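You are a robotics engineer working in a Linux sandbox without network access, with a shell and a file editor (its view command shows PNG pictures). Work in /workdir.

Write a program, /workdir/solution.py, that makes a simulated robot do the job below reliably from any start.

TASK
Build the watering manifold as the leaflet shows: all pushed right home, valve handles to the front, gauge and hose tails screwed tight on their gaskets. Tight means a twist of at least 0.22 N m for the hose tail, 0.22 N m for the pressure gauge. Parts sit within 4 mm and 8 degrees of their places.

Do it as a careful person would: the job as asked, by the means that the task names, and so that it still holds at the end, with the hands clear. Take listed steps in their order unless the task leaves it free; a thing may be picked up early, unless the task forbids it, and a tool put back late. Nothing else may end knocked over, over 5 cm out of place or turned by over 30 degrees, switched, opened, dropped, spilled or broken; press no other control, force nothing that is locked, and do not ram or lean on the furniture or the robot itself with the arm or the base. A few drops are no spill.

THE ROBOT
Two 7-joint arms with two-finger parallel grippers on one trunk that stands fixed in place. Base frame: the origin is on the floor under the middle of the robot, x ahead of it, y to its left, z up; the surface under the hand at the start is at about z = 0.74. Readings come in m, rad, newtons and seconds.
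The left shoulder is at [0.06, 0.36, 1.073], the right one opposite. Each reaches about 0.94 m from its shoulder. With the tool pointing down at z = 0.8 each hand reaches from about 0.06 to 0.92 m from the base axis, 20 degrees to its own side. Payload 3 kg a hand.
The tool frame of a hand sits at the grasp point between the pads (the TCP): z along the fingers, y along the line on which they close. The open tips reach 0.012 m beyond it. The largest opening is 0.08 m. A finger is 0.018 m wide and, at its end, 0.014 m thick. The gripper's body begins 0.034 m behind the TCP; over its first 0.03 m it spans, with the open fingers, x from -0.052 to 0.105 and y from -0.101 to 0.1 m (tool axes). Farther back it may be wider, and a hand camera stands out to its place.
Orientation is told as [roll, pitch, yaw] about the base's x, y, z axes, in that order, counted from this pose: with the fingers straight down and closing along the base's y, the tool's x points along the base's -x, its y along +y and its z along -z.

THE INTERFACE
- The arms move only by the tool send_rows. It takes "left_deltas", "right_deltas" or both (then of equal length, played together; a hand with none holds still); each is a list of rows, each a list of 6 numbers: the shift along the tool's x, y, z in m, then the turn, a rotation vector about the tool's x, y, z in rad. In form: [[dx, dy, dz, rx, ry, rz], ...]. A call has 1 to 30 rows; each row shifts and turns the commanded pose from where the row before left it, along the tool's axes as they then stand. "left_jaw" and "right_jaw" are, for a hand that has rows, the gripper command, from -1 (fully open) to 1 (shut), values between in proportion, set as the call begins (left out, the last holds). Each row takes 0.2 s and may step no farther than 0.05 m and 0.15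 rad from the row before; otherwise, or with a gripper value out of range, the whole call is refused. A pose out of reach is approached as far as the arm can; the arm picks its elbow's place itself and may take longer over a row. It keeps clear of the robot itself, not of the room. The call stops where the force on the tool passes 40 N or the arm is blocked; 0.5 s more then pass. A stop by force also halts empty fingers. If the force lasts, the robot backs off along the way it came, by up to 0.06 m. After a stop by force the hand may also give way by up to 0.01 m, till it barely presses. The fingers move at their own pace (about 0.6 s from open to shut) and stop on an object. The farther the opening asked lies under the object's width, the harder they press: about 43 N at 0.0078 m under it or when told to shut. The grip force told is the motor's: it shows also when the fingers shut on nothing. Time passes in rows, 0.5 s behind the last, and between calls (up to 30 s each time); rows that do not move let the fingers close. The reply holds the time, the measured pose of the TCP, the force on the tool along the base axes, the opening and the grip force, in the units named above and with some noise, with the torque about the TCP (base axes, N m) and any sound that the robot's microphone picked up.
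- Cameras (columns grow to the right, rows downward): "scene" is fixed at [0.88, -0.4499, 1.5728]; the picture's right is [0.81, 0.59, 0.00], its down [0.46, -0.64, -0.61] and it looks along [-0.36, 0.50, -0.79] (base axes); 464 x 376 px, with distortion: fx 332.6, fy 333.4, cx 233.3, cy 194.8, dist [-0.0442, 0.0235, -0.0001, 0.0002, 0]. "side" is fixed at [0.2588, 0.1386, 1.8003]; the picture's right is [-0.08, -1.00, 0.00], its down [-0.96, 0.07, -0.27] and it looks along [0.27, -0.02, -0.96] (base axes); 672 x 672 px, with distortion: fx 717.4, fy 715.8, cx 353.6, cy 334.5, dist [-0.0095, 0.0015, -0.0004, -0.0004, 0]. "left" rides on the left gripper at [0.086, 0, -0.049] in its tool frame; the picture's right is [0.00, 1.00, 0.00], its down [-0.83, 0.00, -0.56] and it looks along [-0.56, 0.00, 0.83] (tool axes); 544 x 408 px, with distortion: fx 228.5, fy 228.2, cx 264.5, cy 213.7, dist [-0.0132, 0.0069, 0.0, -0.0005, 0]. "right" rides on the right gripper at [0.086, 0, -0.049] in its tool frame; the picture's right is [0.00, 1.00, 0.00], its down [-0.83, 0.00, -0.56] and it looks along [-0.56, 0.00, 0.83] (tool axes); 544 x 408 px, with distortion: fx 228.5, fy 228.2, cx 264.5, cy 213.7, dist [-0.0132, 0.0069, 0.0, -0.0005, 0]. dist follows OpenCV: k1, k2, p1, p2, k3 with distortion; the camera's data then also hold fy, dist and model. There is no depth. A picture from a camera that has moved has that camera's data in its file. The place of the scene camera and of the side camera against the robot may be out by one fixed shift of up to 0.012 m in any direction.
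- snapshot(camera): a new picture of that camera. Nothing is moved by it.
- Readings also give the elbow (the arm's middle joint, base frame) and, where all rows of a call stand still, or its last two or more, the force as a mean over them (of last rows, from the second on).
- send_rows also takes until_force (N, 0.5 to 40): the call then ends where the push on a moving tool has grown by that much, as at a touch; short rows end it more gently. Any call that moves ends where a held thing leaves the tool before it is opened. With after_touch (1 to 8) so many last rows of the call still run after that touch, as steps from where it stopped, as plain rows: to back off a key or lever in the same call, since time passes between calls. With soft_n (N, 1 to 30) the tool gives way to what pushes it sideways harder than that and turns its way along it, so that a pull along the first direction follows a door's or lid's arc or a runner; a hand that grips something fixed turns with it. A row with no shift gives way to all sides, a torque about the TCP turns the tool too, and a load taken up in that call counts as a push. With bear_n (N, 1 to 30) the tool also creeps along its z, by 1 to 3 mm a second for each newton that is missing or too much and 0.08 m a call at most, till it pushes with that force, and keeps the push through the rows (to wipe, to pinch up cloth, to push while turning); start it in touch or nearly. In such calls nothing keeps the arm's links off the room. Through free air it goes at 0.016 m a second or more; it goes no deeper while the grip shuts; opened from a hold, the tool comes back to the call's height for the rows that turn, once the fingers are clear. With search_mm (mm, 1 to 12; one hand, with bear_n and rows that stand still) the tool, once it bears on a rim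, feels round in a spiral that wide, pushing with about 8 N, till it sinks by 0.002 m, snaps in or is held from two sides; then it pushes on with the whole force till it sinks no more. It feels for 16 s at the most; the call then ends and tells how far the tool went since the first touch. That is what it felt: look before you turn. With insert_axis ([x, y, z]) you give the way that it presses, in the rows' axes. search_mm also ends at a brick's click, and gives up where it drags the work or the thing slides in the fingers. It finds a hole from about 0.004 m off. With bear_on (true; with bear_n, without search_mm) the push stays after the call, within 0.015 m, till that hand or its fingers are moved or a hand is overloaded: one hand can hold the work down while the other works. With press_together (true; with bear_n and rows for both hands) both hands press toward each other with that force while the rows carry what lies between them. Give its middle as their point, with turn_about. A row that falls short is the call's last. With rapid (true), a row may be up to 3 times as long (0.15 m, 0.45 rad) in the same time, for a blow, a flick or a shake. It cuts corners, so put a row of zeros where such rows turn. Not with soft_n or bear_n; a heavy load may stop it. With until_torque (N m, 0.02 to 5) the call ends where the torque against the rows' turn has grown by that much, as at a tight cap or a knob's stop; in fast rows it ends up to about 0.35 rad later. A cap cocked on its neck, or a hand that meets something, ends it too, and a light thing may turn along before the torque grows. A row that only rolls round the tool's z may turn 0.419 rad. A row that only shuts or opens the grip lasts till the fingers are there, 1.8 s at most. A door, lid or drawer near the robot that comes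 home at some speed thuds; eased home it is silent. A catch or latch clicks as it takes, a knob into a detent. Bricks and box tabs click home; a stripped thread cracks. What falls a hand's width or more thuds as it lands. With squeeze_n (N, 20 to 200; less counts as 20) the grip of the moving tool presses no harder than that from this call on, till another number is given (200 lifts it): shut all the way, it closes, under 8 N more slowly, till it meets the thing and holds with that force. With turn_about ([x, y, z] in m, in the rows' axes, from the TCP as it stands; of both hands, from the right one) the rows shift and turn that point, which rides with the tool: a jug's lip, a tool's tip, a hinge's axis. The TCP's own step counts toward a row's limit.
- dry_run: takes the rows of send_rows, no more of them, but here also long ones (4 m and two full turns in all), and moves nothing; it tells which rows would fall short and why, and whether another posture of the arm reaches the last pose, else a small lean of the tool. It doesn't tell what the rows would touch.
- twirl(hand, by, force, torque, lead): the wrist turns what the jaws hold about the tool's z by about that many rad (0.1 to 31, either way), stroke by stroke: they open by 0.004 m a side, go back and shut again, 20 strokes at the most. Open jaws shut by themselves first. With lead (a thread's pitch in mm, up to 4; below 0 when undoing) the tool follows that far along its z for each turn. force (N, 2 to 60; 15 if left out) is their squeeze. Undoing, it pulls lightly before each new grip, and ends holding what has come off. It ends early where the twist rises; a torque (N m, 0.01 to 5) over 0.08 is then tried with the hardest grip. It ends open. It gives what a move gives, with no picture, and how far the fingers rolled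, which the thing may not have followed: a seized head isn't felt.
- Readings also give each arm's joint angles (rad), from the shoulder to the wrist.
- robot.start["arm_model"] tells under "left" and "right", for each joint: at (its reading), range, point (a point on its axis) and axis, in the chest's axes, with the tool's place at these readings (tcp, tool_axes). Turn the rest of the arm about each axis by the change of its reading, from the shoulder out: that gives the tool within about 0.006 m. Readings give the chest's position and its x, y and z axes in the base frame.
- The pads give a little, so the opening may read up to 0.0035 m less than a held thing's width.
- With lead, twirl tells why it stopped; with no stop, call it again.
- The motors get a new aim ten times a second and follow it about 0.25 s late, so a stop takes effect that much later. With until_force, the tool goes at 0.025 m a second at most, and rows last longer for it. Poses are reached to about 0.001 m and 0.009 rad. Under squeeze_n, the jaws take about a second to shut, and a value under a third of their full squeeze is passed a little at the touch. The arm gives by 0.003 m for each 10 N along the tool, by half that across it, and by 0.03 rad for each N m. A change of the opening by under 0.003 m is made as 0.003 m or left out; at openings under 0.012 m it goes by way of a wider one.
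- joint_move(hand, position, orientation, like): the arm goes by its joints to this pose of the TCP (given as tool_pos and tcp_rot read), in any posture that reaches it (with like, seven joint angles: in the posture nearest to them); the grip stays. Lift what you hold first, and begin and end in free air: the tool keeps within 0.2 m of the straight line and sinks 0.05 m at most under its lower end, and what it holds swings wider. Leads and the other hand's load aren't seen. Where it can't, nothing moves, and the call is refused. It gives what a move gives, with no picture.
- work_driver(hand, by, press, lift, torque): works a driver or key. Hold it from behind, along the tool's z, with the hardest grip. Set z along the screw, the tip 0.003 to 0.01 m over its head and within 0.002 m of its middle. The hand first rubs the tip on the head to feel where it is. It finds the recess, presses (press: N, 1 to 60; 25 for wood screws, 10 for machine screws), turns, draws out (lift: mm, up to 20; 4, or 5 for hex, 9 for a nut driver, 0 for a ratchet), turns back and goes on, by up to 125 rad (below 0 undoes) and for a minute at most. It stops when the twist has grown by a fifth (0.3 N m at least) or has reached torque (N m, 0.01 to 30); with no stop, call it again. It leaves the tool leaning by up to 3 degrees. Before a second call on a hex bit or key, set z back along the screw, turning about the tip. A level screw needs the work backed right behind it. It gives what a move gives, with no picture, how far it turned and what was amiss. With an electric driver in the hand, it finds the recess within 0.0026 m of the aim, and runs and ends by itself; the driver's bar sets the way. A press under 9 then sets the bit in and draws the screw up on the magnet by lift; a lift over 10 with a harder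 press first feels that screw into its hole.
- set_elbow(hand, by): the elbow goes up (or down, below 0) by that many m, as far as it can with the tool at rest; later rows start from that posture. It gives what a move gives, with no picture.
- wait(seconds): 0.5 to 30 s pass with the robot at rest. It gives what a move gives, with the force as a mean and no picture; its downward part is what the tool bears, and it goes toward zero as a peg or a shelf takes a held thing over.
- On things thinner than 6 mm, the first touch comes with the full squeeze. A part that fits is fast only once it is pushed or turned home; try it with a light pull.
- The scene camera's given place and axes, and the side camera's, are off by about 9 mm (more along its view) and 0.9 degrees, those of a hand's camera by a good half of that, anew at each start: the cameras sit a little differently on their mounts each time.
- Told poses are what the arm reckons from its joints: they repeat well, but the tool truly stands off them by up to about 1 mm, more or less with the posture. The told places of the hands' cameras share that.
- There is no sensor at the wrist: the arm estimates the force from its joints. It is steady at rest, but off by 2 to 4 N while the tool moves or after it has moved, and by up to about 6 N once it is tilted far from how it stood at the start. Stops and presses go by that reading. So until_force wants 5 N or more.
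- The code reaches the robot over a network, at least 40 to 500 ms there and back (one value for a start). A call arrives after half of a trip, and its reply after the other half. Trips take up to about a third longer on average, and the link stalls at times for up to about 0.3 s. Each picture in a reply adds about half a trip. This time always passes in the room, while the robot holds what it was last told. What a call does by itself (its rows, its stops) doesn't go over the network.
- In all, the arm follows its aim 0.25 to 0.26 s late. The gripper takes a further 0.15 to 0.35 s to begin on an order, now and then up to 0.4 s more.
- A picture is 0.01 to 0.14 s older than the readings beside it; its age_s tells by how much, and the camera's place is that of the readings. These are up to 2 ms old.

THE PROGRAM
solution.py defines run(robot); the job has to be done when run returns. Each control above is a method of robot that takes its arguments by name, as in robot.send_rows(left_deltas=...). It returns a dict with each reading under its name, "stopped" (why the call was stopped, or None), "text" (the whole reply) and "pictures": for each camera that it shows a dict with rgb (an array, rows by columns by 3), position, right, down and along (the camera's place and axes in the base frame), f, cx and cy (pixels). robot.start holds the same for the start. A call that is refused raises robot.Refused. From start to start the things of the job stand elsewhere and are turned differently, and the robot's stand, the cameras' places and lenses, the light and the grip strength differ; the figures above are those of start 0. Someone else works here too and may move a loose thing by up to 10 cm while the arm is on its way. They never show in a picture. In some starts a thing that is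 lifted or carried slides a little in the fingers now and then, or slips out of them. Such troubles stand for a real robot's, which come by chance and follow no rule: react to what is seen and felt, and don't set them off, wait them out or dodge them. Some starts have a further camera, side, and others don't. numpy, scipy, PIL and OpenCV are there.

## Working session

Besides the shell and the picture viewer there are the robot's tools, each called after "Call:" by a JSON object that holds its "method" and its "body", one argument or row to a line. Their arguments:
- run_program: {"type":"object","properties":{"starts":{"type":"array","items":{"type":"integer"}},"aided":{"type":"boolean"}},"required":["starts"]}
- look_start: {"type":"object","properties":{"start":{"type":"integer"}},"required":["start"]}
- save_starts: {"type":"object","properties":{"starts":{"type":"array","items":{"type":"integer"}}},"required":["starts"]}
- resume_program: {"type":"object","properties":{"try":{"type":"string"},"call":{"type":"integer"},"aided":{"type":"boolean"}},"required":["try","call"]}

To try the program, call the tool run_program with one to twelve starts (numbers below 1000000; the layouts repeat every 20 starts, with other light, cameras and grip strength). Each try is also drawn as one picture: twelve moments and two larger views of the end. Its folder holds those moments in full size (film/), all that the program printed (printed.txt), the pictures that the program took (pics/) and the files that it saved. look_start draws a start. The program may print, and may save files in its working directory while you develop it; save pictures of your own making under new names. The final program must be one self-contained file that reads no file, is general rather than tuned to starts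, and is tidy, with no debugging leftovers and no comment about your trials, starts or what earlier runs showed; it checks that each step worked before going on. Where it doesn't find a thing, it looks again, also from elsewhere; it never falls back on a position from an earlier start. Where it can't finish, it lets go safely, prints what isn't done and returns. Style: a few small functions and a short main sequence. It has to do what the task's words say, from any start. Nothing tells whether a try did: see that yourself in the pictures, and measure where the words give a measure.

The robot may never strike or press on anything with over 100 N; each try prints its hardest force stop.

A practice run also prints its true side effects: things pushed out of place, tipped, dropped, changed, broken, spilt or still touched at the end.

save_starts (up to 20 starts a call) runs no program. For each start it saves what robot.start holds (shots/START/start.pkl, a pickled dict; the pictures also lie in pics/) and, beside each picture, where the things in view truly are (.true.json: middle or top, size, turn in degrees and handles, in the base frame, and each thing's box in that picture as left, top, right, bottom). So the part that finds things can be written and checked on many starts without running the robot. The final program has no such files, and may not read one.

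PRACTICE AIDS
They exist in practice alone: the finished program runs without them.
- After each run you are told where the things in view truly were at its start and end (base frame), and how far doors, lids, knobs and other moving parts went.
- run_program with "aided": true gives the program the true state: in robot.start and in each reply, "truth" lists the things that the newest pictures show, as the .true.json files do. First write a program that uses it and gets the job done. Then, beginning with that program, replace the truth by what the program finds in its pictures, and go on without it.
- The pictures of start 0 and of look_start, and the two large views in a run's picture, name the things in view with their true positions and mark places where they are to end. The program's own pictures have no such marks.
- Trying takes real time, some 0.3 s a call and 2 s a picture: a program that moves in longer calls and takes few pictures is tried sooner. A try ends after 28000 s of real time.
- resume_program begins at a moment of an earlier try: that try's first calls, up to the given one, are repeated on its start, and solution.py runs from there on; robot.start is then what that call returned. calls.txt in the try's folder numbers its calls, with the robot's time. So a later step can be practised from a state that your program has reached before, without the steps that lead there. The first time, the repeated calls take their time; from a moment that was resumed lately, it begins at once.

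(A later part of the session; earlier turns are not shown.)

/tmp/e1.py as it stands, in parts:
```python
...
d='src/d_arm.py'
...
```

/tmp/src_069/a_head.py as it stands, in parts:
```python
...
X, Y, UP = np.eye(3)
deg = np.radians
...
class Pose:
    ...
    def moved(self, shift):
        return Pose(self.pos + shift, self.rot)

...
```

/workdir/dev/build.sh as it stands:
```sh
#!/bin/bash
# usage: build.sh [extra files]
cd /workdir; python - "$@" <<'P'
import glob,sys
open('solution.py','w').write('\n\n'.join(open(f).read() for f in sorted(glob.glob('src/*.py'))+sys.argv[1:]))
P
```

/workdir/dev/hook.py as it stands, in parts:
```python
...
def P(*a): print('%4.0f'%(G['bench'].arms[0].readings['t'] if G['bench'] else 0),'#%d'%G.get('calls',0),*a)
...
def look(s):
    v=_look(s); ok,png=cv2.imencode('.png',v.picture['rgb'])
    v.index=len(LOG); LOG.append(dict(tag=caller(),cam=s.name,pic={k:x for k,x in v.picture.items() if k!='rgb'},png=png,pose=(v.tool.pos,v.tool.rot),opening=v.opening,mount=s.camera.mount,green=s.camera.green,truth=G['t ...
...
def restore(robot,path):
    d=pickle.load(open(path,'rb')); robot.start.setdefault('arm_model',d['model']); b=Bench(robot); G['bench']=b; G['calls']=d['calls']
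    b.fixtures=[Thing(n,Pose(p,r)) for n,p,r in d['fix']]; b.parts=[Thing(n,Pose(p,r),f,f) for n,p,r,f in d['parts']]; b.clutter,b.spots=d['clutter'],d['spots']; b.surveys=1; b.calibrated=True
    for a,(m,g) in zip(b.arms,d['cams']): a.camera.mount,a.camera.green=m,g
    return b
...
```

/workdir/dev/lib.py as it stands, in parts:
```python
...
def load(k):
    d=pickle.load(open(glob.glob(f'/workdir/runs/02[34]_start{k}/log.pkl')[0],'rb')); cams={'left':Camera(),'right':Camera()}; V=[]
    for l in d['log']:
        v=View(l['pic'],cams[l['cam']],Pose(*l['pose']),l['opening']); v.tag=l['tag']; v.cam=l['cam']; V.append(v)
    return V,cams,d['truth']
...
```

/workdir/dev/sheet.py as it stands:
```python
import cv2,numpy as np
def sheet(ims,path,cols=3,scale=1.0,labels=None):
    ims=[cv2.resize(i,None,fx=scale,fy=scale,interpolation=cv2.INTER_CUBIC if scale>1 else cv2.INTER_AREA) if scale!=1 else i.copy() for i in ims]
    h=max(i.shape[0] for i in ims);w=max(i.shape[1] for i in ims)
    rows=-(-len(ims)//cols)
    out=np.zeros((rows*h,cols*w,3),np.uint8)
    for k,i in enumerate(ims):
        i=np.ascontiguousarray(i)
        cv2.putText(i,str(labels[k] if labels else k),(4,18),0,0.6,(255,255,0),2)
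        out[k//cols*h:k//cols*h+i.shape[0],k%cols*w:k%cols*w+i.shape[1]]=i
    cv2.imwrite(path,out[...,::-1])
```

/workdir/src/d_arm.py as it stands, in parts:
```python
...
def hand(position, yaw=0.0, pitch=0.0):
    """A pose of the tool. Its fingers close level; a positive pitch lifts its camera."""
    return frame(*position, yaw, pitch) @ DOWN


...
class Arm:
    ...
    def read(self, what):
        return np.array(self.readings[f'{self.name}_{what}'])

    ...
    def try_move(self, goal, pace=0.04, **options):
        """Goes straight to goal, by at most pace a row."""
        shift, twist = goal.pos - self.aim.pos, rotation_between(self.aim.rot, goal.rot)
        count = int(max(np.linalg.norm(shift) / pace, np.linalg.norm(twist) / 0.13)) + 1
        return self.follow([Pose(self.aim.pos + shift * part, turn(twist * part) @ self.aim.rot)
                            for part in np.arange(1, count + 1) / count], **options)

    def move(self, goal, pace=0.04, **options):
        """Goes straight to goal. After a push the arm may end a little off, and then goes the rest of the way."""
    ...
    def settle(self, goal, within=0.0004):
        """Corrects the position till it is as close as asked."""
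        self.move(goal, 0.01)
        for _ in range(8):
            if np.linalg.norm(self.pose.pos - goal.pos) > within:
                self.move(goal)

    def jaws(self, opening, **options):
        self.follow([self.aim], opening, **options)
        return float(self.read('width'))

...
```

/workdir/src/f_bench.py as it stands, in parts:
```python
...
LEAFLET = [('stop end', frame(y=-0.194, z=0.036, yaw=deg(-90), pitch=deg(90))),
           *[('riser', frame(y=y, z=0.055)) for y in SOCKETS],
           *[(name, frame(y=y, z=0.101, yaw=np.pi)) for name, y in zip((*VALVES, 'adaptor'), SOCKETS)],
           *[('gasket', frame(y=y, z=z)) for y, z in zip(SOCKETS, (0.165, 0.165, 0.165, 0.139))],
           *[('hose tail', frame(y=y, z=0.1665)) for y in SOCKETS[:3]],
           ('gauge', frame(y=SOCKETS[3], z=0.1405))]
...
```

```bash
cd /workdir; cat dev/lib.py | head -60; sed -n '426,456p' runs/070_start28/calls.txt | cut -c1-220
```

```text
import glob,pickle,sys,time
sys.path.insert(0,'/workdir/dev')
from sheet import sheet
for f in sorted(glob.glob('/workdir/src/*.py')): exec(compile(open(f).read(),f,'exec'))
np.set_printoptions(precision=4,suppress=True,linewidth=220)
CAMT=Pose(np.array([0.086,0,-0.049]),np.array([[0,1,0],[-0.829,0,-0.559],[-0.559,0,0.829]]).T)
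def mkview(l,cams,opening=0.08):
    v=View(l['pic'],cams[l['cam']],None,l.get('opening',l.get('read',{}).get(l['cam']+'_width',opening))); v.tool=v.told@CAMT.inverse(); v.tag=l['tag']; v.cam=l['cam']; return v
def overlay(v,items,k=4,half=70,centre=None):
    c=v.project(items[0][1]@items[0][0].inside.mean(0)) if centre is None else centre; c=np.round(c).astype(int); hx,hy=half if isinstance(half,tuple) else (half,half)
    M=np.array([[k,0,-(c[0]-hx)*k],[0,k,-(c[1]-hy)*k]],float); im=cv2.warpAffine(v.picture['rgb'],M,(2*hx*k,2*hy*k),flags=cv2.INTER_CUBIC)
    im=np.clip(im*(130/max(np.percentile(im,80),1)),0,255).astype(np.uint8)
    for sh,pose in items:
        P,_=sh.contour(pose.inverse()@v.pose.pos); P=pose@P; P=P[v.shows(P)]
        for u in (v.project(P)-c+[hx,hy])*k: cv2.circle(im,(int(round(u[0])),int(round(u[1]))),1,(255,0,255),-1)
    return im
NAMES={'white riser':'riser','red outlet valve':'red valve','blue outlet valve':'blue valve','yellow outlet valve':'yellow valve','threaded adaptor':'adaptor','grey stop end':'stop end','hose tail':'hose tail','black gasket':'gasket','pressure gauge':'gauge'}
def load(k):
    d=pickle.load(open(glob.glob(f'/workdir/runs/02[34]_start{k}/log.pkl')[0],'rb')); cams={'left':Camera(),'right':Camera()}; V=[]
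    for l in d['log']:
        v=View(l['pic'],cams[l['cam']],Pose(*l['pose']),l['opening']); v.tag=l['tag']; v.cam=l['cam']; V.append(v)
    return V,cams,d['truth']
def loadcal(k):
    V,cams,T=load(k); c=pickle.load(open(f'/workdir/dev/cal/{k}.pkl','rb'))
    for n in cams: cams[n].mount=c['mount'][n]; cams[n].green=c['green'][n]
    return V,cams,T,Thing('manifold',Pose(*c['M'])),Thing('peg strip',Pose(*c['S']))
def truth_things(T):
    out=[]
    for t in T:
        if t['name'] not in NAMES or 'gasket' in t['name'] or t['tilt']>20: continue
        n=NAMES[t['name']]; c=t['centre']; p=frame(c[0],c[1],TABLE,deg(t['yaw']-90))
        if 'valve' in n: p=p.moved(-0.0105*p.rot[:,0])
        out.append(Thing(n,p))
    return out
def first_hit(shape,eye,pts):
    d=unit(pts-eye); r=np.linalg.norm(pts-eye,axis=1); s=np.arange(-0.07,0.002,0.001)
    P=pts[:,None]+d[:,None]*s[:,None]; D=np.array([p.distance(P) for p in shape.pieces]); hit=(D.min(0)<=0).argmax(1)
    return D[:,np.arange(len(pts)),hit].argmin(0)
def edge_stats(samples,reach=2.5):
    """samples: (view, shape, pose). Prints for each circle/side of the model how far the picture's edge lies off, in mm."""
    from collections import defaultdict
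    D=defaultdict(list)
    for v,sh,pose in samples:
        P,Dr=sh.contour(pose.inverse()@v.pose.pos); ok=v.shows(pose@P); P,Dr=P[ok],Dr[ok]
        if len(P)<5: continue
        f,n,w=v.edges_near(pose@P,Dr@pose.rot.T,reach); u=v.project(pose@P); miss=((f-u)*n).sum(1)
        pc=np.argmin([np.abs(p.distance(P))+1*(np.min(np.linalg.norm(p.edges()[None,:,:3]-P[:,None],axis=-1),1)>1e-6) for p in sh.pieces],0)
        for j in set(pc):
            m=pc==j; p=sh.pieces[j]
            if isinstance(p,Slab):
                er=np.where(np.abs(Dr[m][:,:1])>0.5,np.sign(P[m][:,1:2])*Y,np.sign(P[m][:,:1])*X); ez=np.tile(UP,(m.sum(),1)); keys=[('slab','end' if abs(d[0])>0.5 else 'side%+d'%np.sign(q[0])) for d,q in zip(Dr[m],P[m])]
            else:
                L=p.place.inverse()@P[m]; er=unit(L*[1,1,0])@p.place.rot.T; ez=np.tile(p.place.axis,(m.sum(),1)); side=np.abs(Dr[m]@p.place.axis)>0.1
                keys=[(p.colour,'side' if s else 'ring',round(np.hypot(*l[:2])*1000,1 if not s else 0),round(l[2]*1000,1) if not s else round(l[2]*1000/(6 if sh is not SHAPES['manifold'] else 40))*(6 if sh is not SHAPES['manifold'] else 40)) for l,s in zip(L,side)]
            J=[((v.project(pose@(P[m]+e*0.001))-u[m])*n[m]).sum(1) for e in(er,ez)]
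            for k,a,b,c,d in zip(keys,J[0],J[1],miss[m],w[m]): D[k].append((a,b,c,d))
    for k in sorted(D,key=lambda k:(k[0],k[-1],k[1])):
        a=np.array(D[k]); w=a[:,3].copy(); x=np.zeros(2); A=a[:,:2] if k[1] == 'ring' or k[0]=='slab' else a[:,:2]*[1,0]
        for _ in range(6):
            ww=w/(1+((A@x-a[:,2])/0.7)**2); x=np.linalg.solve(A.T@(A*ww[:,None])+0.5*np.eye(2),A.T@(ww*a[:,2]))
426 749.0 s snapshot
427 750.6 s send_rows
428 751.6 s send_rows
429 754.7 s send_rows
430 756.0 s send_rows
431 758.0 s send_rows
432 761.3 s send_rows
433 762.3 s send_rows
434 765.2 s send_rows
435 766.5 s send_rows
436 768.5 s send_rows
437 771.8 s send_rows
438 772.7 s send_rows
439 773.6 s send_rows
440 774.6 s send_rows
441 775.5 s send_rows
442 778.9 s send_rows
443 780.5 s send_rows
444 782.4 s send_rows
445 783.3 s send_rows
446 785.3 s send_rows
447 786.2 s send_rows
448 787.6 s send_rows
449 789.3 s send_rows
450 790.3 s send_rows
451 796.2 s send_rows
452 799.8 s send_rows
453 800.0 s snapshot
454 802.5 s send_rows
455 803.4 s send_rows
456 804.3 s send_rows
```

```bash
cd /workdir; grep -n -A8 "^def loadlog" dev/lib.py; cat dev/sheet.py; cat > /tmp/show.py <<'E'
import sys,pickle,cv2,numpy as np
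sys.path.insert(0,'/workdir/dev')
from sheet import sheet
L=pickle.load(open(f'/workdir/runs/{sys.argv[1]}/log.pkl','rb'))
ims=[]
for k in map(int,sys.argv[2:]):
    im=cv2.imdecode(L[k]['png'],1); im=np.clip(im*(150/np.percentile(im,80)),0,255).astype(np.uint8).copy()
    cv2.putText(im,f"v{k} {L[k]['cam']} {L[k]['tag']}",(5,18),0,0.6,(255,255,0),2); ims.append(im)
while len(ims)%3: ims.append(ims[0]*0)
cv2.imwrite('/workdir/v/a.png',np.vstack([np.hstack(ims[i:i+3]) for i in range(0,len(ims),3)])[...,::-1])
E
python /tmp/show.py 070_start28 75 76 87 88 103 104
```

```text
63:def loadlog(d,n=None):
64-    L=pickle.load(open(f'/workdir/runs/{d}/log.pkl','rb')); V=[]
65-    for l in L[:n]:
66-        c=Camera(); c.mount,c.green=l['mount'],l['green']
67-        if c.green is None: c.green=[m['green'] for m in L if m['cam']==l['cam'] and m['green'] is not None][0]
68-        v=View(dict(l['pic'],rgb=cv2.imdecode(l['png'],1)),c,Pose(*l['pose']),l['opening']); v.tag,v.cam,v.truth,v.fits=l['tag'],l['cam'],l['truth'],[Thing(n,Pose(p,r)) for n,p,r in l['fits']]; V.append(v)
69-    return V
70-class FakeRobot:
71-    Refused=Exception
import cv2,numpy as np
def sheet(ims,path,cols=3,scale=1.0,labels=None):
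    ims=[cv2.resize(i,None,fx=scale,fy=scale,interpolation=cv2.INTER_CUBIC if scale>1 else cv2.INTER_AREA) if scale!=1 else i.copy() for i in ims]
    h=max(i.shape[0] for i in ims);w=max(i.shape[1] for i in ims)
    rows=-(-len(ims)//cols)
    out=np.zeros((rows*h,cols*w,3),np.uint8)
    for k,i in enumerate(ims):
        i=np.ascontiguousarray(i)
        cv2.putText(i,str(labels[k] if labels else k),(4,18),0,0.6,(255,255,0),2)
        out[k//cols*h:k//cols*h+i.shape[0],k%cols*w:k%cols*w+i.shape[1]]=i
    cv2.imwrite(path,out[...,::-1])
```

View /workdir/v/a.png

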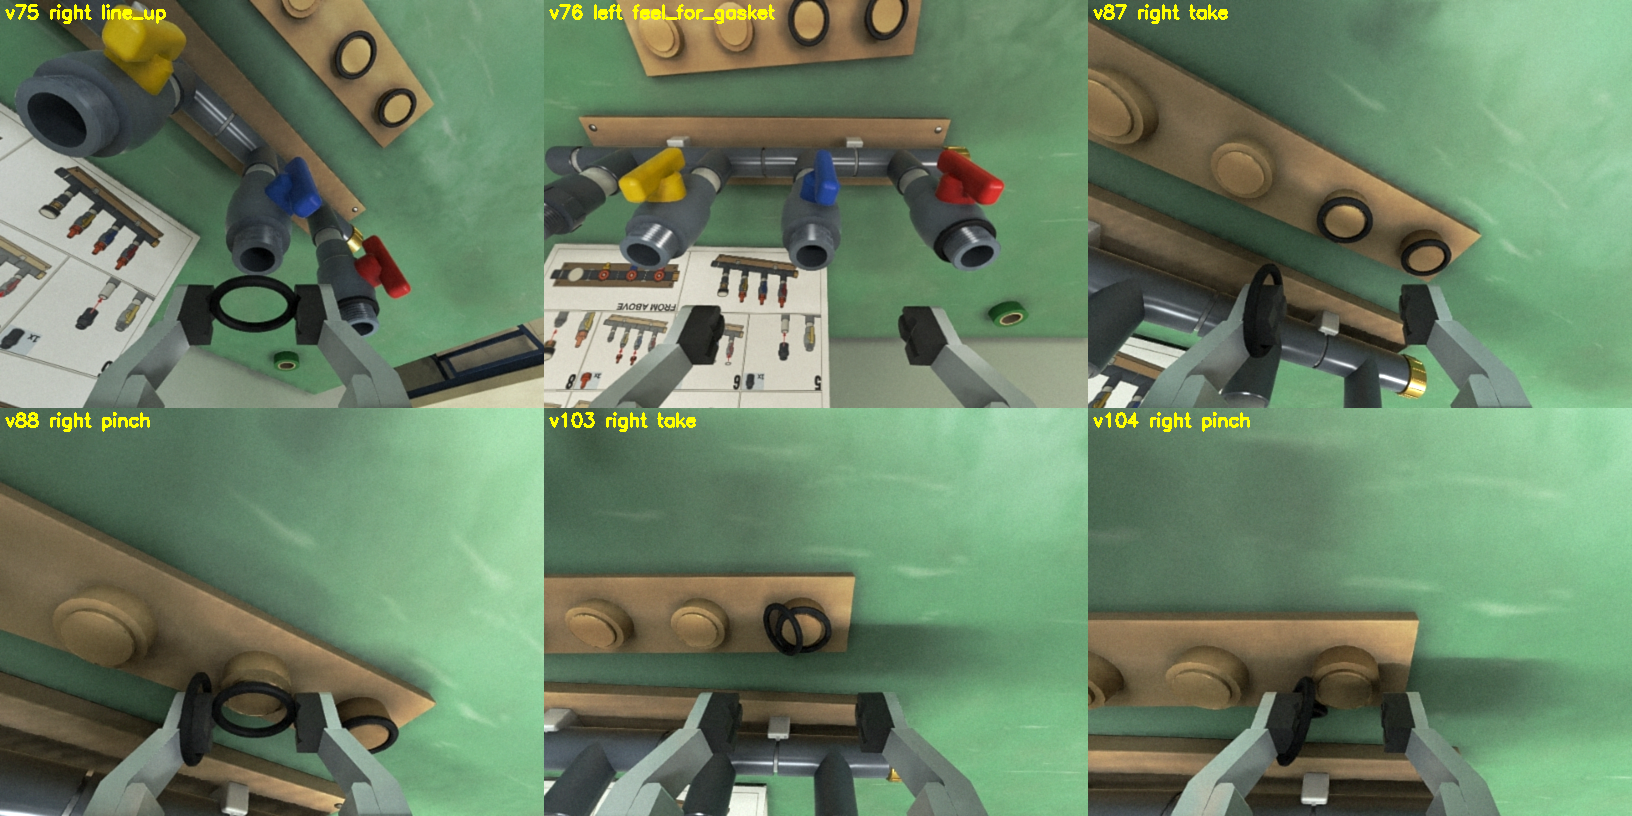

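```bash
cd /workdir; sed -n '/STEP 9/,$p' runs/070_start39/full.txt | cut -c1-170 | head -88; cat dev/rings.sh
```

```text
 530 #301 STEP 9 gasket
 530 #301 lay_gasket gasket left  tilt 0>0 cost 1.8 tilts 0 0 yaws 5 -44 [419.4  97.9 760.7] -> [517.6 293.3 905. ]
 539 #305   v72 take gasket met 1.00 [420.4  98.1 760.7] d [1.  0.2 0. ] [0. 0. 0.] true [0.42, 0.097, 0.761] y-84 t0
 551 #315       pinch w 0.0338 F 0.4
 559 #322       pinch w 0.0338 F 0.3
 568 #329       pinch w 0.0338 F 0.2
 577 #338   v73 ring slide -1 w 0.0338 F 0.7
 579 #339     held w 0.0338 f 0.2
 581 #341     send_rows left [518.1 293.5 959.3] F [1.9, -1.7, 0.3] w 0.0335  {'heard': 'thud'}
 584 #343   v74 ring slide inf w 0.0335 F 0.7
fitting the gasket: the gasket is no longer held as it was taken
 592 #348     let go gap -144.3 put_down
 606 #359   v75 misplacement red valve met 0.68 [ 0.6 -0.2 -0. ] true [0.507, 0.292, 0.879] y-89 t0
 650 #387 survey 16 [] v76
 650 #387 lay_gasket gasket left  tilt 0>0 cost 1.8 tilts 0 0 yaws -24 -44 [412.7 162.6 760.7] -> [517.6 293.3 905. ]
 683 #391   v86 take gasket met 1.00 [414.  162.4 760.7] d [ 1.3 -0.2  0. ] [0. 0. 0.] true [0.413, 0.162, 0.761] y-84 t0
 701 #402       pinch w 0.0338 F 0.4
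 709 #409       pinch w 0.0338 F 0.4
 717 #416       pinch w 0.0338 F 0.3
 728 #425   v87 ring slide -1 w 0.0338 F 0.7
 730 #426     held w 0.0338 f 0.6
 734 #430   v88 ring slide 0 w 0.0338 F 0.7
 734 #430   v88 misplacement red valve met 0.56 [-0.  -0.2  0. ] true [0.507, 0.292, 0.879] y-89 t0
 743 #437     let go gap 6.2 lay_gasket
 750 #442     send_rows left [517.9 293.1 915.7] F [-2.1, 0.1, 0.8] w 0.03 UNTIL 
fitting the gasket: the gasket is not on the spigot
 767 #453   v89 misplacement red valve met 0.66 [ 0.8 -0.6 -0. ] true [0.507, 0.292, 0.879] y-88 t0
 776 #463     send_rows left [518.9 292.4 921.4] F [0.2, -0.6, 1.7] w 0.029 UNTIL 
 824 #491 survey 17 ['gasket [171.3  -3.  765.8] t114 true [0.407, 0.227, 0.761] y-84 t0', 'gasket [839.1 568.1 750.8] t71 true [0.516, 0.234, 0.794] y133 t180'] v90
 824 #491 lay_gasket gasket left  tilt 0>0 cost 2.1 tilts 0 0 yaws 5 -44 [406.5 227.  760.7] -> [517.6 293.3 905. ]
 857 #495   v100 take gasket met 1.00 [407.4 227.3 760.7] d [0.9 0.3 0. ] [0. 0. 0.] true [0.407, 0.227, 0.761] y-84 t0
 872 #507   v101 ring slide -1 w 0.0338 F 0.7
 873 #508     held w 0.0338 f 0.7
 879 #512   v102 ring slide -1 w 0.0338 F 0.7
 879 #512   v102 misplacement red valve met 0.59 [ 0.2 -0.3  0. ] true [0.507, 0.292, 0.879] y-88 t0
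 885 #515     let go gap 6.7 lay_gasket
 898 #528     send_rows left [518.3 293.1 920.4] F [-1.0, -2.3, 2.0] w 0.029 UNTIL 
 912 #538     send_rows left [518.6 293.  931.9] F [0.0, -1.0, 2.1] w 0.029 UNTIL 
 923 #546     send_rows left [518.7 293.  931.6] F [0.8, 0.1, 2.0] w 0.029 UNTIL 
 931 #552     send_rows left [518.2 293.  933.3] F [-0.9, -0.3, 2.1] w 0.029 UNTIL 
 940 #557     send_rows left [518.6 293.  926. ] F [0.0, -0.5, 1.4] w 0.0295 UNTIL 
 950 #565     send_rows left [518.  293.1 930.6] F [0.3, -1.8, 3.0] w 0.0295 UNTIL 
 959 #571     send_rows left [518.3 292.9 932. ] F [-0.3, -0.6, 1.6] w 0.0295 UNTIL 
 968 #576     send_rows left [518.3 293.4 918.9] F [-0.2, -1.2, 3.1] w 0.0295 UNTIL 
 977 #582     send_rows left [518.1 292.7 918.8] F [-0.6, -1.0, 1.7] w 0.0295 UNTIL 
 987 #588     send_rows left [518.3 292.9 922.6] F [0.4, -2.0, 1.8] w 0.0285 UNTIL 
 998 #594     send_rows left [518.6 293.  918.8] F [1.0, -1.7, 0.4] w 0.0285 UNTIL 
1006 #599     send_rows left [518.4 293.3 919. ] F [-1.1, -1.5, 1.3] w 0.0285 UNTIL 
fitting the gasket: the gasket does not lie flat
1022 #610   v103 misplacement red valve met 0.68 [ 0.7 -0.3 -0. ] true [0.507, 0.292, 0.879] y-85 t0
1027 #616     send_rows left [518.5 293.1 922.4] F [0.1, -0.6, 2.4] w 0.0285 UNTIL 
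1042 #627     send_rows left [518.7 292.9 918.9] F [0.1, 0.1, 0.6] w 0.0285 UNTIL 
1051 #632     send_rows left [519.  292.9 919.2] F [0.1, -1.3, 1.7] w 0.0285 UNTIL 
1060 #637     send_rows left [518.5 292.8 922.6] F [-0.5, -1.3, 2.2] w 0.0285 UNTIL 
1073 #646     send_rows left [519.2 293.  918.8] F [0.2, -1.0, 2.6] w 0.0288 UNTIL 
1088 #659     send_rows left [519.5 293.2 918.9] F [-1.1, -1.6, 1.3] w 0.0288 UNTIL 
1104 #672     send_rows left [518.8 293.3 921.8] F [-1.3, -1.3, 1.9] w 0.0288 UNTIL 
1120 #685     send_rows left [518.8 293.1 919. ] F [-1.3, -1.1, 1.8] w 0.0288 UNTIL 
1136 #698     send_rows left [518.7 293.  918.7] F [0.5, -1.6, 0.5] w 0.0288 UNTIL 
1145 #703     send_rows left [518.6 292.8 922.6] F [-1.3, 0.2, 1.7] w 0.0288 UNTIL 
1154 #708     send_rows left [518.5 292.9 918.9] F [-0.5, -0.7, 1.9] w 0.0288 UNTIL 
1163 #713     send_rows left [518.9 293.  918.8] F [-0.2, -0.7, 2.2] w 0.0288 UNTIL 
fitting the gasket: the gasket does not lie flat
1179 #724   v104 misplacement red valve met 0.69 [ 0.9 -0.3 -0. ] true [0.507, 0.291, 0.879] y-85 t0
1183 #728     send_rows left [519.1 292.9 919.6] F [-0.5, -1.6, 1.8] w 0.0288 UNTIL 
1198 #739     send_rows left [518.7 292.7 918.8] F [0.4, -1.0, 2.0] w 0.0288 UNTIL 
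1235 #762 survey 16 ['gasket [518.5 295.7 905. ] t0 true [0.518, 0.291, 0.905] y-144 t0', 'gasket [399.9 286.9 763.3] t29 true [0.401, 0.292, 0.761] y-84 t0'] v105
1235 #762 STEP 10 gasket
1235 #762 lay_gasket gasket right  tilt 0>0 cost 1.7 tilts 0 0 yaws 35 45 [399.9 291.9 760.7] -> [517.9 198.3 905. ]
1265 #765   v115 take gasket met 0.84 [400.  292.4 760.7] d [0.1 0.6 0. ] [0. 0. 0.] true [0.401, 0.292, 0.761] y-84 t0
1284 #782       pinch w 0.0338 F 0.5
1294 #791   v116 ring slide 0 w 0.0338 F 0.5
1296 #792     held w 0.0338 f 0.4
1300 #796   v117 ring slide 0 w 0.0338 F 0.5
1300 #796   v117 misplacement blue valve met 0.62 [-0.8 -0.3  0. ] true [0.507, 0.198, 0.879] y-90 t0
1308 #802     let go gap 6.4 lay_gasket
1322 #815     send_rows right [517.6 198.1 918.8] F [-0.4, -0.2, 1.7] w 0.029 UNTIL 
1334 #822     send_rows right [517.1 198.2 918.9] F [-0.6, 0.1, 1.0] w 0.029 UNTIL 
1340 #824 STEP 11 gasket
1340 #824 shift_aside gasket right  tilt 29>0 cost 0.7 tilts 14 14 yaws 46 16 [398.9 289.2 763.9] -> [ 620.4 -121.5  743. ]
1343 #827   v118 take gasket met 0.40 [400.3 293.1 763.9] d [1.5 3.9 0. ] [-0.  -0.  14.8] true [0.516, 0.234, 0.794] y133 t180
1358 #839       pinch w 0.0350 F 0.0
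1364 #844       pinch w 0.0340 F 0.0
1370 #849       pinch w 0.0330 F 0.1
1376 #854       pinch w 0.0350 F 0.1
1382 #859       pinch w 0.0340 F 0.1
1388 #864       pinch w 0.0330 F 0.1
fitting the gasket: the gasket could not be held lightly
#!/bin/bash
for d in "$@"; do echo -n "== $d"; awk '/STEP 9 /{f=1} /STEP 13/{f=0} f' $d/full.txt | grep -E "lay_gasket gasket|misplacement|send_rows|ring slide|fitting" | sed -E 's/^ *[0-9]+ #[0-9]+ +//; s/lay_gasket gasket (left|right).*yaws [-0-9]+ ([-0-9]+).*/\n\1 y\2/; s/v[0-9]+ misplacement [a-z]+ ?[a-z]* met ([0-9.]+) (\[[^]]*\]).*/mis \2/; s/send_rows [a-z]+ \[ *[-0-9.]+ +[-0-9.]+ +([0-9.]+) *\].*/z\1/; s/v[0-9]+ ring slide ([-0-9inf]+).*/s\1/' | tr '\n' ' ' | sed -E 's/ (left|right) y/\n  \1 y/g; s/ +/ /g' | cut -c1-200; echo; done
```

```bash
cd /workdir; python /tmp/show.py 070_start39 73 74 87 88 89 100 102 103 104
```

```text
(no output)
```

View /workdir/v/a.png

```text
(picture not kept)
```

```bash
cd /workdir; dev/rings.sh runs/066* runs/067* runs/068* runs/069* runs/070_start37 runs/070_start24 2>&1 | cut -c1-150
```

```text
== runs/066_start29
 left y-44 s-2 s-1 mis [0.2 0.1 0. ] z919.5 
 left y-44 s-2 s-1 mis [-0.9 -0. 0. ] z918.3 
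 right y-14 s-1 s-1 mis [-0.7 -0.5 0. ] z918.7 
 right y30 s-1 s0 mis [-1.6 -0.3 0. ] z892.6 

== runs/066_start30
 right y15 s1 s1 mis [ 2.5 0.7 -0. ] z929.3 z919.2 
 left y-44 s-2 s-2 mis [ 0. 0.8 -0. ] z918.8 
 right y15 s-1 s-1 mis [ 2. 0.6 -0. ] z929.5 z919.2 
 right y30 s0 s0 mis [ 0.7 0.5 -0. ] z906. z893. 

== runs/066_start31
 left y14 s-2 s0 mis [-0. 0.2 0. ] z918.3 
 right y44 s2 s2 mis [-3.7 -2. 0. ] z919.3 
 right y14 s-1 s-1 mis [-0.8 -0.1 0. ] z918.5 
 right y29 s0 s0 mis [-0. -0.4 0. ] z892.3 

== runs/066_start32
 left y15 s-1 s0 mis [ 0.1 0.6 -0. ] z919. 
 left y-14 s0 s-1 mis [ 0.1 -0.2 0. ] z919.2 
 right y15 s-1 s0 mis [ 1. -0.6 0. ] z919.1 
 right y-59 s-1 s-1 mis [-0.2 -1.1 -0. ] z893.1 

== runs/067_start33
 right y15 s0 s0 mis [ 0. -0.8 0. ] z919. 
 left y-14 s2 s3 mis [-0.2 -0.9 -0. ] z918.8 
 left y-44 s-1 s0 mis [ 1.1 -1.2 -0. ] z929.2 z919. 
 right y45 s0 s0 mis [-0.3 -0.5 -0. ] z893. 

== runs/067_start34
 left y-45 s-1 s-1 mis [-1.8 1.2 0. ] z921.8 z932.5 z931.5 z932.3 z919.1 
 left y-30 s-2 s1 mis [-1.1 0.4 0. ] z919.4 
 right y44 s0 s1 mis [-2.2 0.5 0. ] z931.7 z929. z919.2 
 right y59 s0 s0 mis [-1.6 0.8 0. ] z893.4 

== runs/067_start35
 left y-14 s-1 s-1 mis [-0. -0.1 -0. ] z919.2 
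 right y45 s-1 s-1 mis [-1.5 -1.5 -0. ] z919.7 
 right y15 s-1 s0 mis [-0.5 -0.3 -0. ] z919.5 
 right y60 s-2 s0 mis [-0.7 -0.5 -0. ] z893.5 

== runs/067_start36
 left y14 s0 s1 mis [-0.8 -0.3 0. ] z931.9 z918.7 
 left y-15 s0 s1 mis [-0.7 0.3 0. ] z918.5 
 left y-45 s-1 s-1 mis [ 1.1 -1.6 0. ] z929. z918.5 
 right y29 s-1 s-1 mis [ 1.7 -2.2 0. ] z893.2 

== runs/068_start37
== runs/068_start38
 right y44 s-1 s-1 mis [ 0.9 0.3 -0. ] z918.4 
 right y0 s-1 s4 mis [ 3.4 -0.1 -0. ] z932.6 z921. z914.8 fitting the gasket: the gasket is not on the spigot mis [ 1.9 -0.2 -0. ] z915.1 
 right y0 s0 s-1 mis [ 3.1 -0.2 -0. ] z930. z918.5 
 left y-45 s1 s1 mis [-1.4 1. 0. ] z919.3 fitting the gasket: the gasket is not seen where it should be mis [ 0.7 0.9 -0. ] fitting the gasket: no gas

== runs/068_start39
== runs/068_start40
 left y-45 s-2 s-1 mis [-0.3 0.4 0. ] z918.9 
 left y-45 s-1 s0 mis [-0.6 0.4 0. ] z931.9 z918.9 
 right y44 s-1 s-1 mis [ 0.2 -0.3 0. ] z918.4 
 right y29 s-1 s0 mis [ 1. -0. 0.] z892.8 

== runs/069_start23
 left y-45 s-1 s-1 mis [-0.1 0.4 0. ] z919. z919. 
 right y14 s-1 sinf fitting the gasket: the gasket is no longer held as it was taken z771.2 mis [ 0.6 -0.1 0. ] z1039.8 
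 right y29 z752.2 s0 s-1 mis [-0.4 -0.3 0. ] z918.6 z918.4 
 right y14 s-1 s0 mis [-0.1 -0. 0. ] z918.7 z918.9 
 left y-45 s0 s1 mis [ 0.1 -0.1 0. ] z892.9 z892.7 

== runs/069_start37
 left y-44 s-1 s-1 mis [-0.1 0.5 0. ] z930.8 z918.7 z918.4 z918.5 
 left y-44 z765.3 z766.3 s-1 s-1 mis [-0.2 0.3 0. ] z918.4 z918.6 
 left y-44 s-1 s-1 mis [-0.4 0.3 0. ] z918.6 z918.7 
 right y30 s-1 s-1 mis [ 0.1 0.9 -0. ] z892.8 z892.6 

== runs/069_start38
 right y44 s0 s-1 mis [-0.1 -0.1 0. ] z918.6 z918.5 
 left y-45 s-1 s-1 mis [-0.7 0.3 0. ] z918.7 z918.7 
 right y14 s-1 s0 mis [ 0.7 0.4 -0. ] z918.6 z918.4 
 right y29 s-1 s0 mis [ 1.4 0.2 -0. ] z892.7 z892.6 

== runs/069_start39
 left y-44 s0 s4 mis [-0.1 -0.2 0. ] z925. z930.3 z926.5 z919. z918.8 
 right y45 s-1 s0 mis [-0.8 -0.3 0. ] z918.9 z918.8 
 left y-44 s-2 s-1 mis [0.1 0.1 0. ] z918.8 z919. 
 right y30 s-1 s0 mis [-0.7 -0.1 0. ] z893. z892.9 

== runs/070_start37
 left y-44 s-2 s-1 mis [-0.4 0.1 0. ] z918.8 z918.6 
 left y-44 s-1 s-1 mis [-0.7 0.2 0. ] z918.8 z918.5 
 left y-44 s-1 s-1 mis [-0.1 0.1 0. ] z918.8 z918.4 
 right y30 s0 s0 mis [ 0. 0.6 -0. ] z892.6 z892.7 

== runs/070_start24
 left y-44 s-2 s-1 mis [-0.1 0. 0. ] z918.6 z919.1 
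 left y-44 s-1 s-1 mis [0. 0.1 0. ] z918.9 z918.9 
 left y-44 s-1 s-1 mis [-0.4 -0. 0. ] z931.1 z919. z918.8 z919. 
 left y-44 s-2 s-1 mis [ 0.1 -0.9 0. ] z892.7 z892.7 
```

```bash
cd /workdir; cat > dev/ringlib.py <<'E'
def ring_truth(tag,arm,home):
    v=arm.look(); T=[t for t in G['truth'] if t['name']=='black gasket']
    t=min(T,key=lambda t:np.linalg.norm(np.array(t['centre'])-home.pos)); d=(np.array(t['centre'])-home.pos)*1000
    s='v%d %s tcp %s ring(tool xy, z) %s t%d w %.1f F %.1f'%(v.index,tag,np.r_[((arm.pose.pos-home.pos)@arm.pose.rot)[:2],arm.pose.pos[2]-home.pos[2]]*1000,np.r_[(d@arm.pose.rot)[:2],d[2]],t['tilt'],arm.read('width')*1000,arm.read('grip_force'))
    P(s); return d,t['tilt']
E
cat > /tmp/res.py <<'E'
def main(robot):
    bench=restore(robot,'/workdir/runs/070_start28/state10.pkl')
    arm=bench.arms[1]; home=bench.fixtures[0].pose@LEAFLET[10][1]; goal=home.moved(np.array([-0.0009,0,0]))
    ring_truth('start',arm,home)
    top=arm.pose.pos[2]
    for z in (0.0185,0.0165,0.0145,0.0125,0.011):
        arm.move(arm.aim.moved(UP*(home.pos[2]+z-arm.aim.pos[2])),0.001); ring_truth('down',arm,home)
    arm.jaws(0.05); ring_truth('open',arm,home)
    arm.move(arm.aim.moved(UP*0.05),0.01); ring_truth('up',arm,home)
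    pose=hand(goal.pos+UP*0.014,bench.fixtures[0].pose.yaw+deg(45))
    arm.move(pose.moved(UP*0.025),opening=0.029); arm.settle(pose.moved(UP*0.018)); ring_truth('pre',arm,home)
    for z in (0.012,0.008,0.004,0):
        arm.try_move(pose.moved(UP*z),0.002,until_force=6); ring_truth('stroke',arm,home)
E
dev/build.sh dev/hook.py dev/ringlib.py /tmp/res.py
```

```text
(no output)
```

Call:
{"method": "resume_program", "body": {
  "try": "070_start28",
  "call": 428,
  "aided": true
}}

```text
start 28: the program ran to its end; ended at 774 s after 26 calls; force stops 0; side effects: mf ring is still touched; picture: runs/071_start28/film.png
truly, at the start (base frame, m): white riser middle [0.395, 0.488, 0.775], turned 111.0 degrees; red outlet valve middle [0.581, 0.393, 0.778], turned -91.0 degrees; black gasket middle [0.394, 0.26, 0.761], turned -86.0 degrees; white riser middle [0.27, 0.3, 0.775], turned 148.0 degrees; blue outlet valve middle [0.576, 0.477, 0.778], turned -126.0 degrees; black gasket middle [0.399, 0.196, 0.761], turned -86.0 degrees; white riser middle [0.583, 0.053, 0.775], turned 68.0 degrees; yellow outlet valve middle [0.385, 0.386, 0.778], turned -112.0 degrees; black gasket middle [0.404, 0.131, 0.761], turned -86.0 degrees; white riser middle [0.616, 0.206, 0.775], turned 164.0 degrees; threaded adaptor middle [0.426, -0.015, 0.765], turned -126.0 degrees; black gasket middle [0.409, 0.066, 0.761], turned -86.0 degrees; grey stop end middle [0.36, -0.142, 0.754], turned -18.0 degrees; hose tail middle [0.27, 0.156, 0.761], turned -77.0 degrees; hose tail middle [0.322, 0.045, 0.754], turned 81.0 degrees; hose tail middle [0.298, -0.043, 0.754], turned -73.0 degrees
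truly, at the end (base frame, m): white riser middle [0.518, 0.008, 0.83], turned 51.0 degrees; red outlet valve middle [0.507, 0.293, 0.879], turned -91.0 degrees; black gasket middle [0.394, 0.26, 0.761], turned -86.0 degrees; white riser middle [0.518, 0.102, 0.83], turned 134.0 degrees; blue outlet valve middle [0.507, 0.197, 0.879], turned -90.0 degrees; black gasket middle [0.399, 0.196, 0.761], turned -86.0 degrees; white riser middle [0.518, 0.292, 0.83], turned 83.0 degrees; yellow outlet valve middle [0.507, 0.102, 0.879], turned -91.0 degrees; black gasket middle [0.517, 0.195, 0.915], turned -73.0 degrees; white riser middle [0.518, 0.197, 0.83], turned 165.0 degrees; threaded adaptor middle [0.518, 0.008, 0.866], turned -110.0 degrees; black gasket middle [0.518, 0.292, 0.905], turned -105.0 degrees; grey stop end middle [0.518, -0.059, 0.776], turned -180.0 degrees; hose tail middle [0.27, 0.156, 0.761], turned -77.0 degrees; hose tail middle [0.322, 0.045, 0.754], turned 81.0 degrees; hose tail middle [0.298, -0.043, 0.754], turned -73.0 degrees
 774 #324 END real 48
```

```bash
cd /workdir; cat runs/071_start28/full.txt | cut -c1-170; cat > /tmp/zoom.py <<'E'
import sys,pickle,cv2,numpy as np
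L=pickle.load(open(f'/workdir/runs/{sys.argv[1]}/log.pkl','rb'))
ims=[]
for k in (list(map(int,sys.argv[2:])) or range(len(L))):
    im=cv2.imdecode(L[k]['png'],1); im=np.clip(im*(170/np.percentile(im,80)),0,255).astype(np.uint8)
    im=cv2.resize(im[215:375,165:365],None,fx=2,fy=2,interpolation=cv2.INTER_CUBIC).copy()
    cv2.putText(im,f"v{k}",(5,18),0,0.6,(255,255,0),2); ims.append(im)
while len(ims)%4: ims.append(ims[0]*0)
cv2.imwrite('/workdir/v/a.png',np.vstack([np.hstack(ims[i:i+4]) for i in range(0,len(ims),4)])[...,::-1])
E
python /tmp/zoom.py 071_start28 0 1 2 3 4 5 6 8 9 10 11 12
```

```text
 752 #299 v0 start tcp [ 0.5  0.7 21.9] ring(tool xy, z) [ 1.7  0.3 17. ] t0 w 33.9 F 0.8
 754 #301 v1 down tcp [ 1.2  0.2 18.7] ring(tool xy, z) [ 3.1  0.3 14. ] t0 w 33.9 F 1.3
 755 #303 v2 down tcp [ 1.2  0.3 17.1] ring(tool xy, z) [ 3.1  0.3 12. ] t9 w 33.9 F 0.8
 757 #305 v3 down tcp [ 1.   0.3 14.4] ring(tool xy, z) [1.7 0.3 9. ] t24 w 33.9 F 0.7
 758 #307 v4 down tcp [ 0.8  0.3 12.9] ring(tool xy, z) [1.7 0.3 9. ] t28 w 33.9 F 1.5
 760 #309 v5 down tcp [ 0.8  0.3 11.6] ring(tool xy, z) [1.7 0.3 9. ] t28 w 33.9 F 1.8
 762 #311 v6 open tcp [ 0.8  0.4 10.2] ring(tool xy, z) [1.7 0.3 9. ] t28 w 49.8 F 0.1
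 764 #313 v7 up tcp [ 0.8  0.1 60.4] ring(tool xy, z) [1.7 0.3 9. ] t28 w 49.8 F 0.1
 767 #316 v8 pre tcp [ 0.8  0.7 31.8] ring(tool xy, z) [1.7 0.3 9. ] t28 w 28.8 F 0.0
 768 #318 v9 stroke tcp [ 0.5  0.5 26.8] ring(tool xy, z) [ 2.4 -0.4 10. ] t18 w 28.8 F 0.1
 768 #319     send_rows right [517.7 197.1 931.8] F [2.5, 0.3, -1.7] w 0.0288 UNTIL 
 770 #320 v10 stroke tcp [ 0.3  0.7 26.8] ring(tool xy, z) [ 2.4 -0.3 10. ] t19 w 28.8 F 0.1
 770 #321     send_rows right [517.9 197.1 931.9] F [1.9, 0.2, -1.8] w 0.0288 UNTIL 
 772 #322 v11 stroke tcp [ 0.2  0.4 26.9] ring(tool xy, z) [ 2.4 -0.4 10. ] t20 w 28.8 F 0.1
 772 #323     send_rows right [517.9 197.3 931.9] F [2.1, 0.9, -1.2] w 0.0288 UNTIL 
 774 #324 v12 stroke tcp [ 0.1  0.6 26.9] ring(tool xy, z) [ 2.4 -0.4 10. ] t21 w 28.8 F 0.0
 774 #324 END real 48
```

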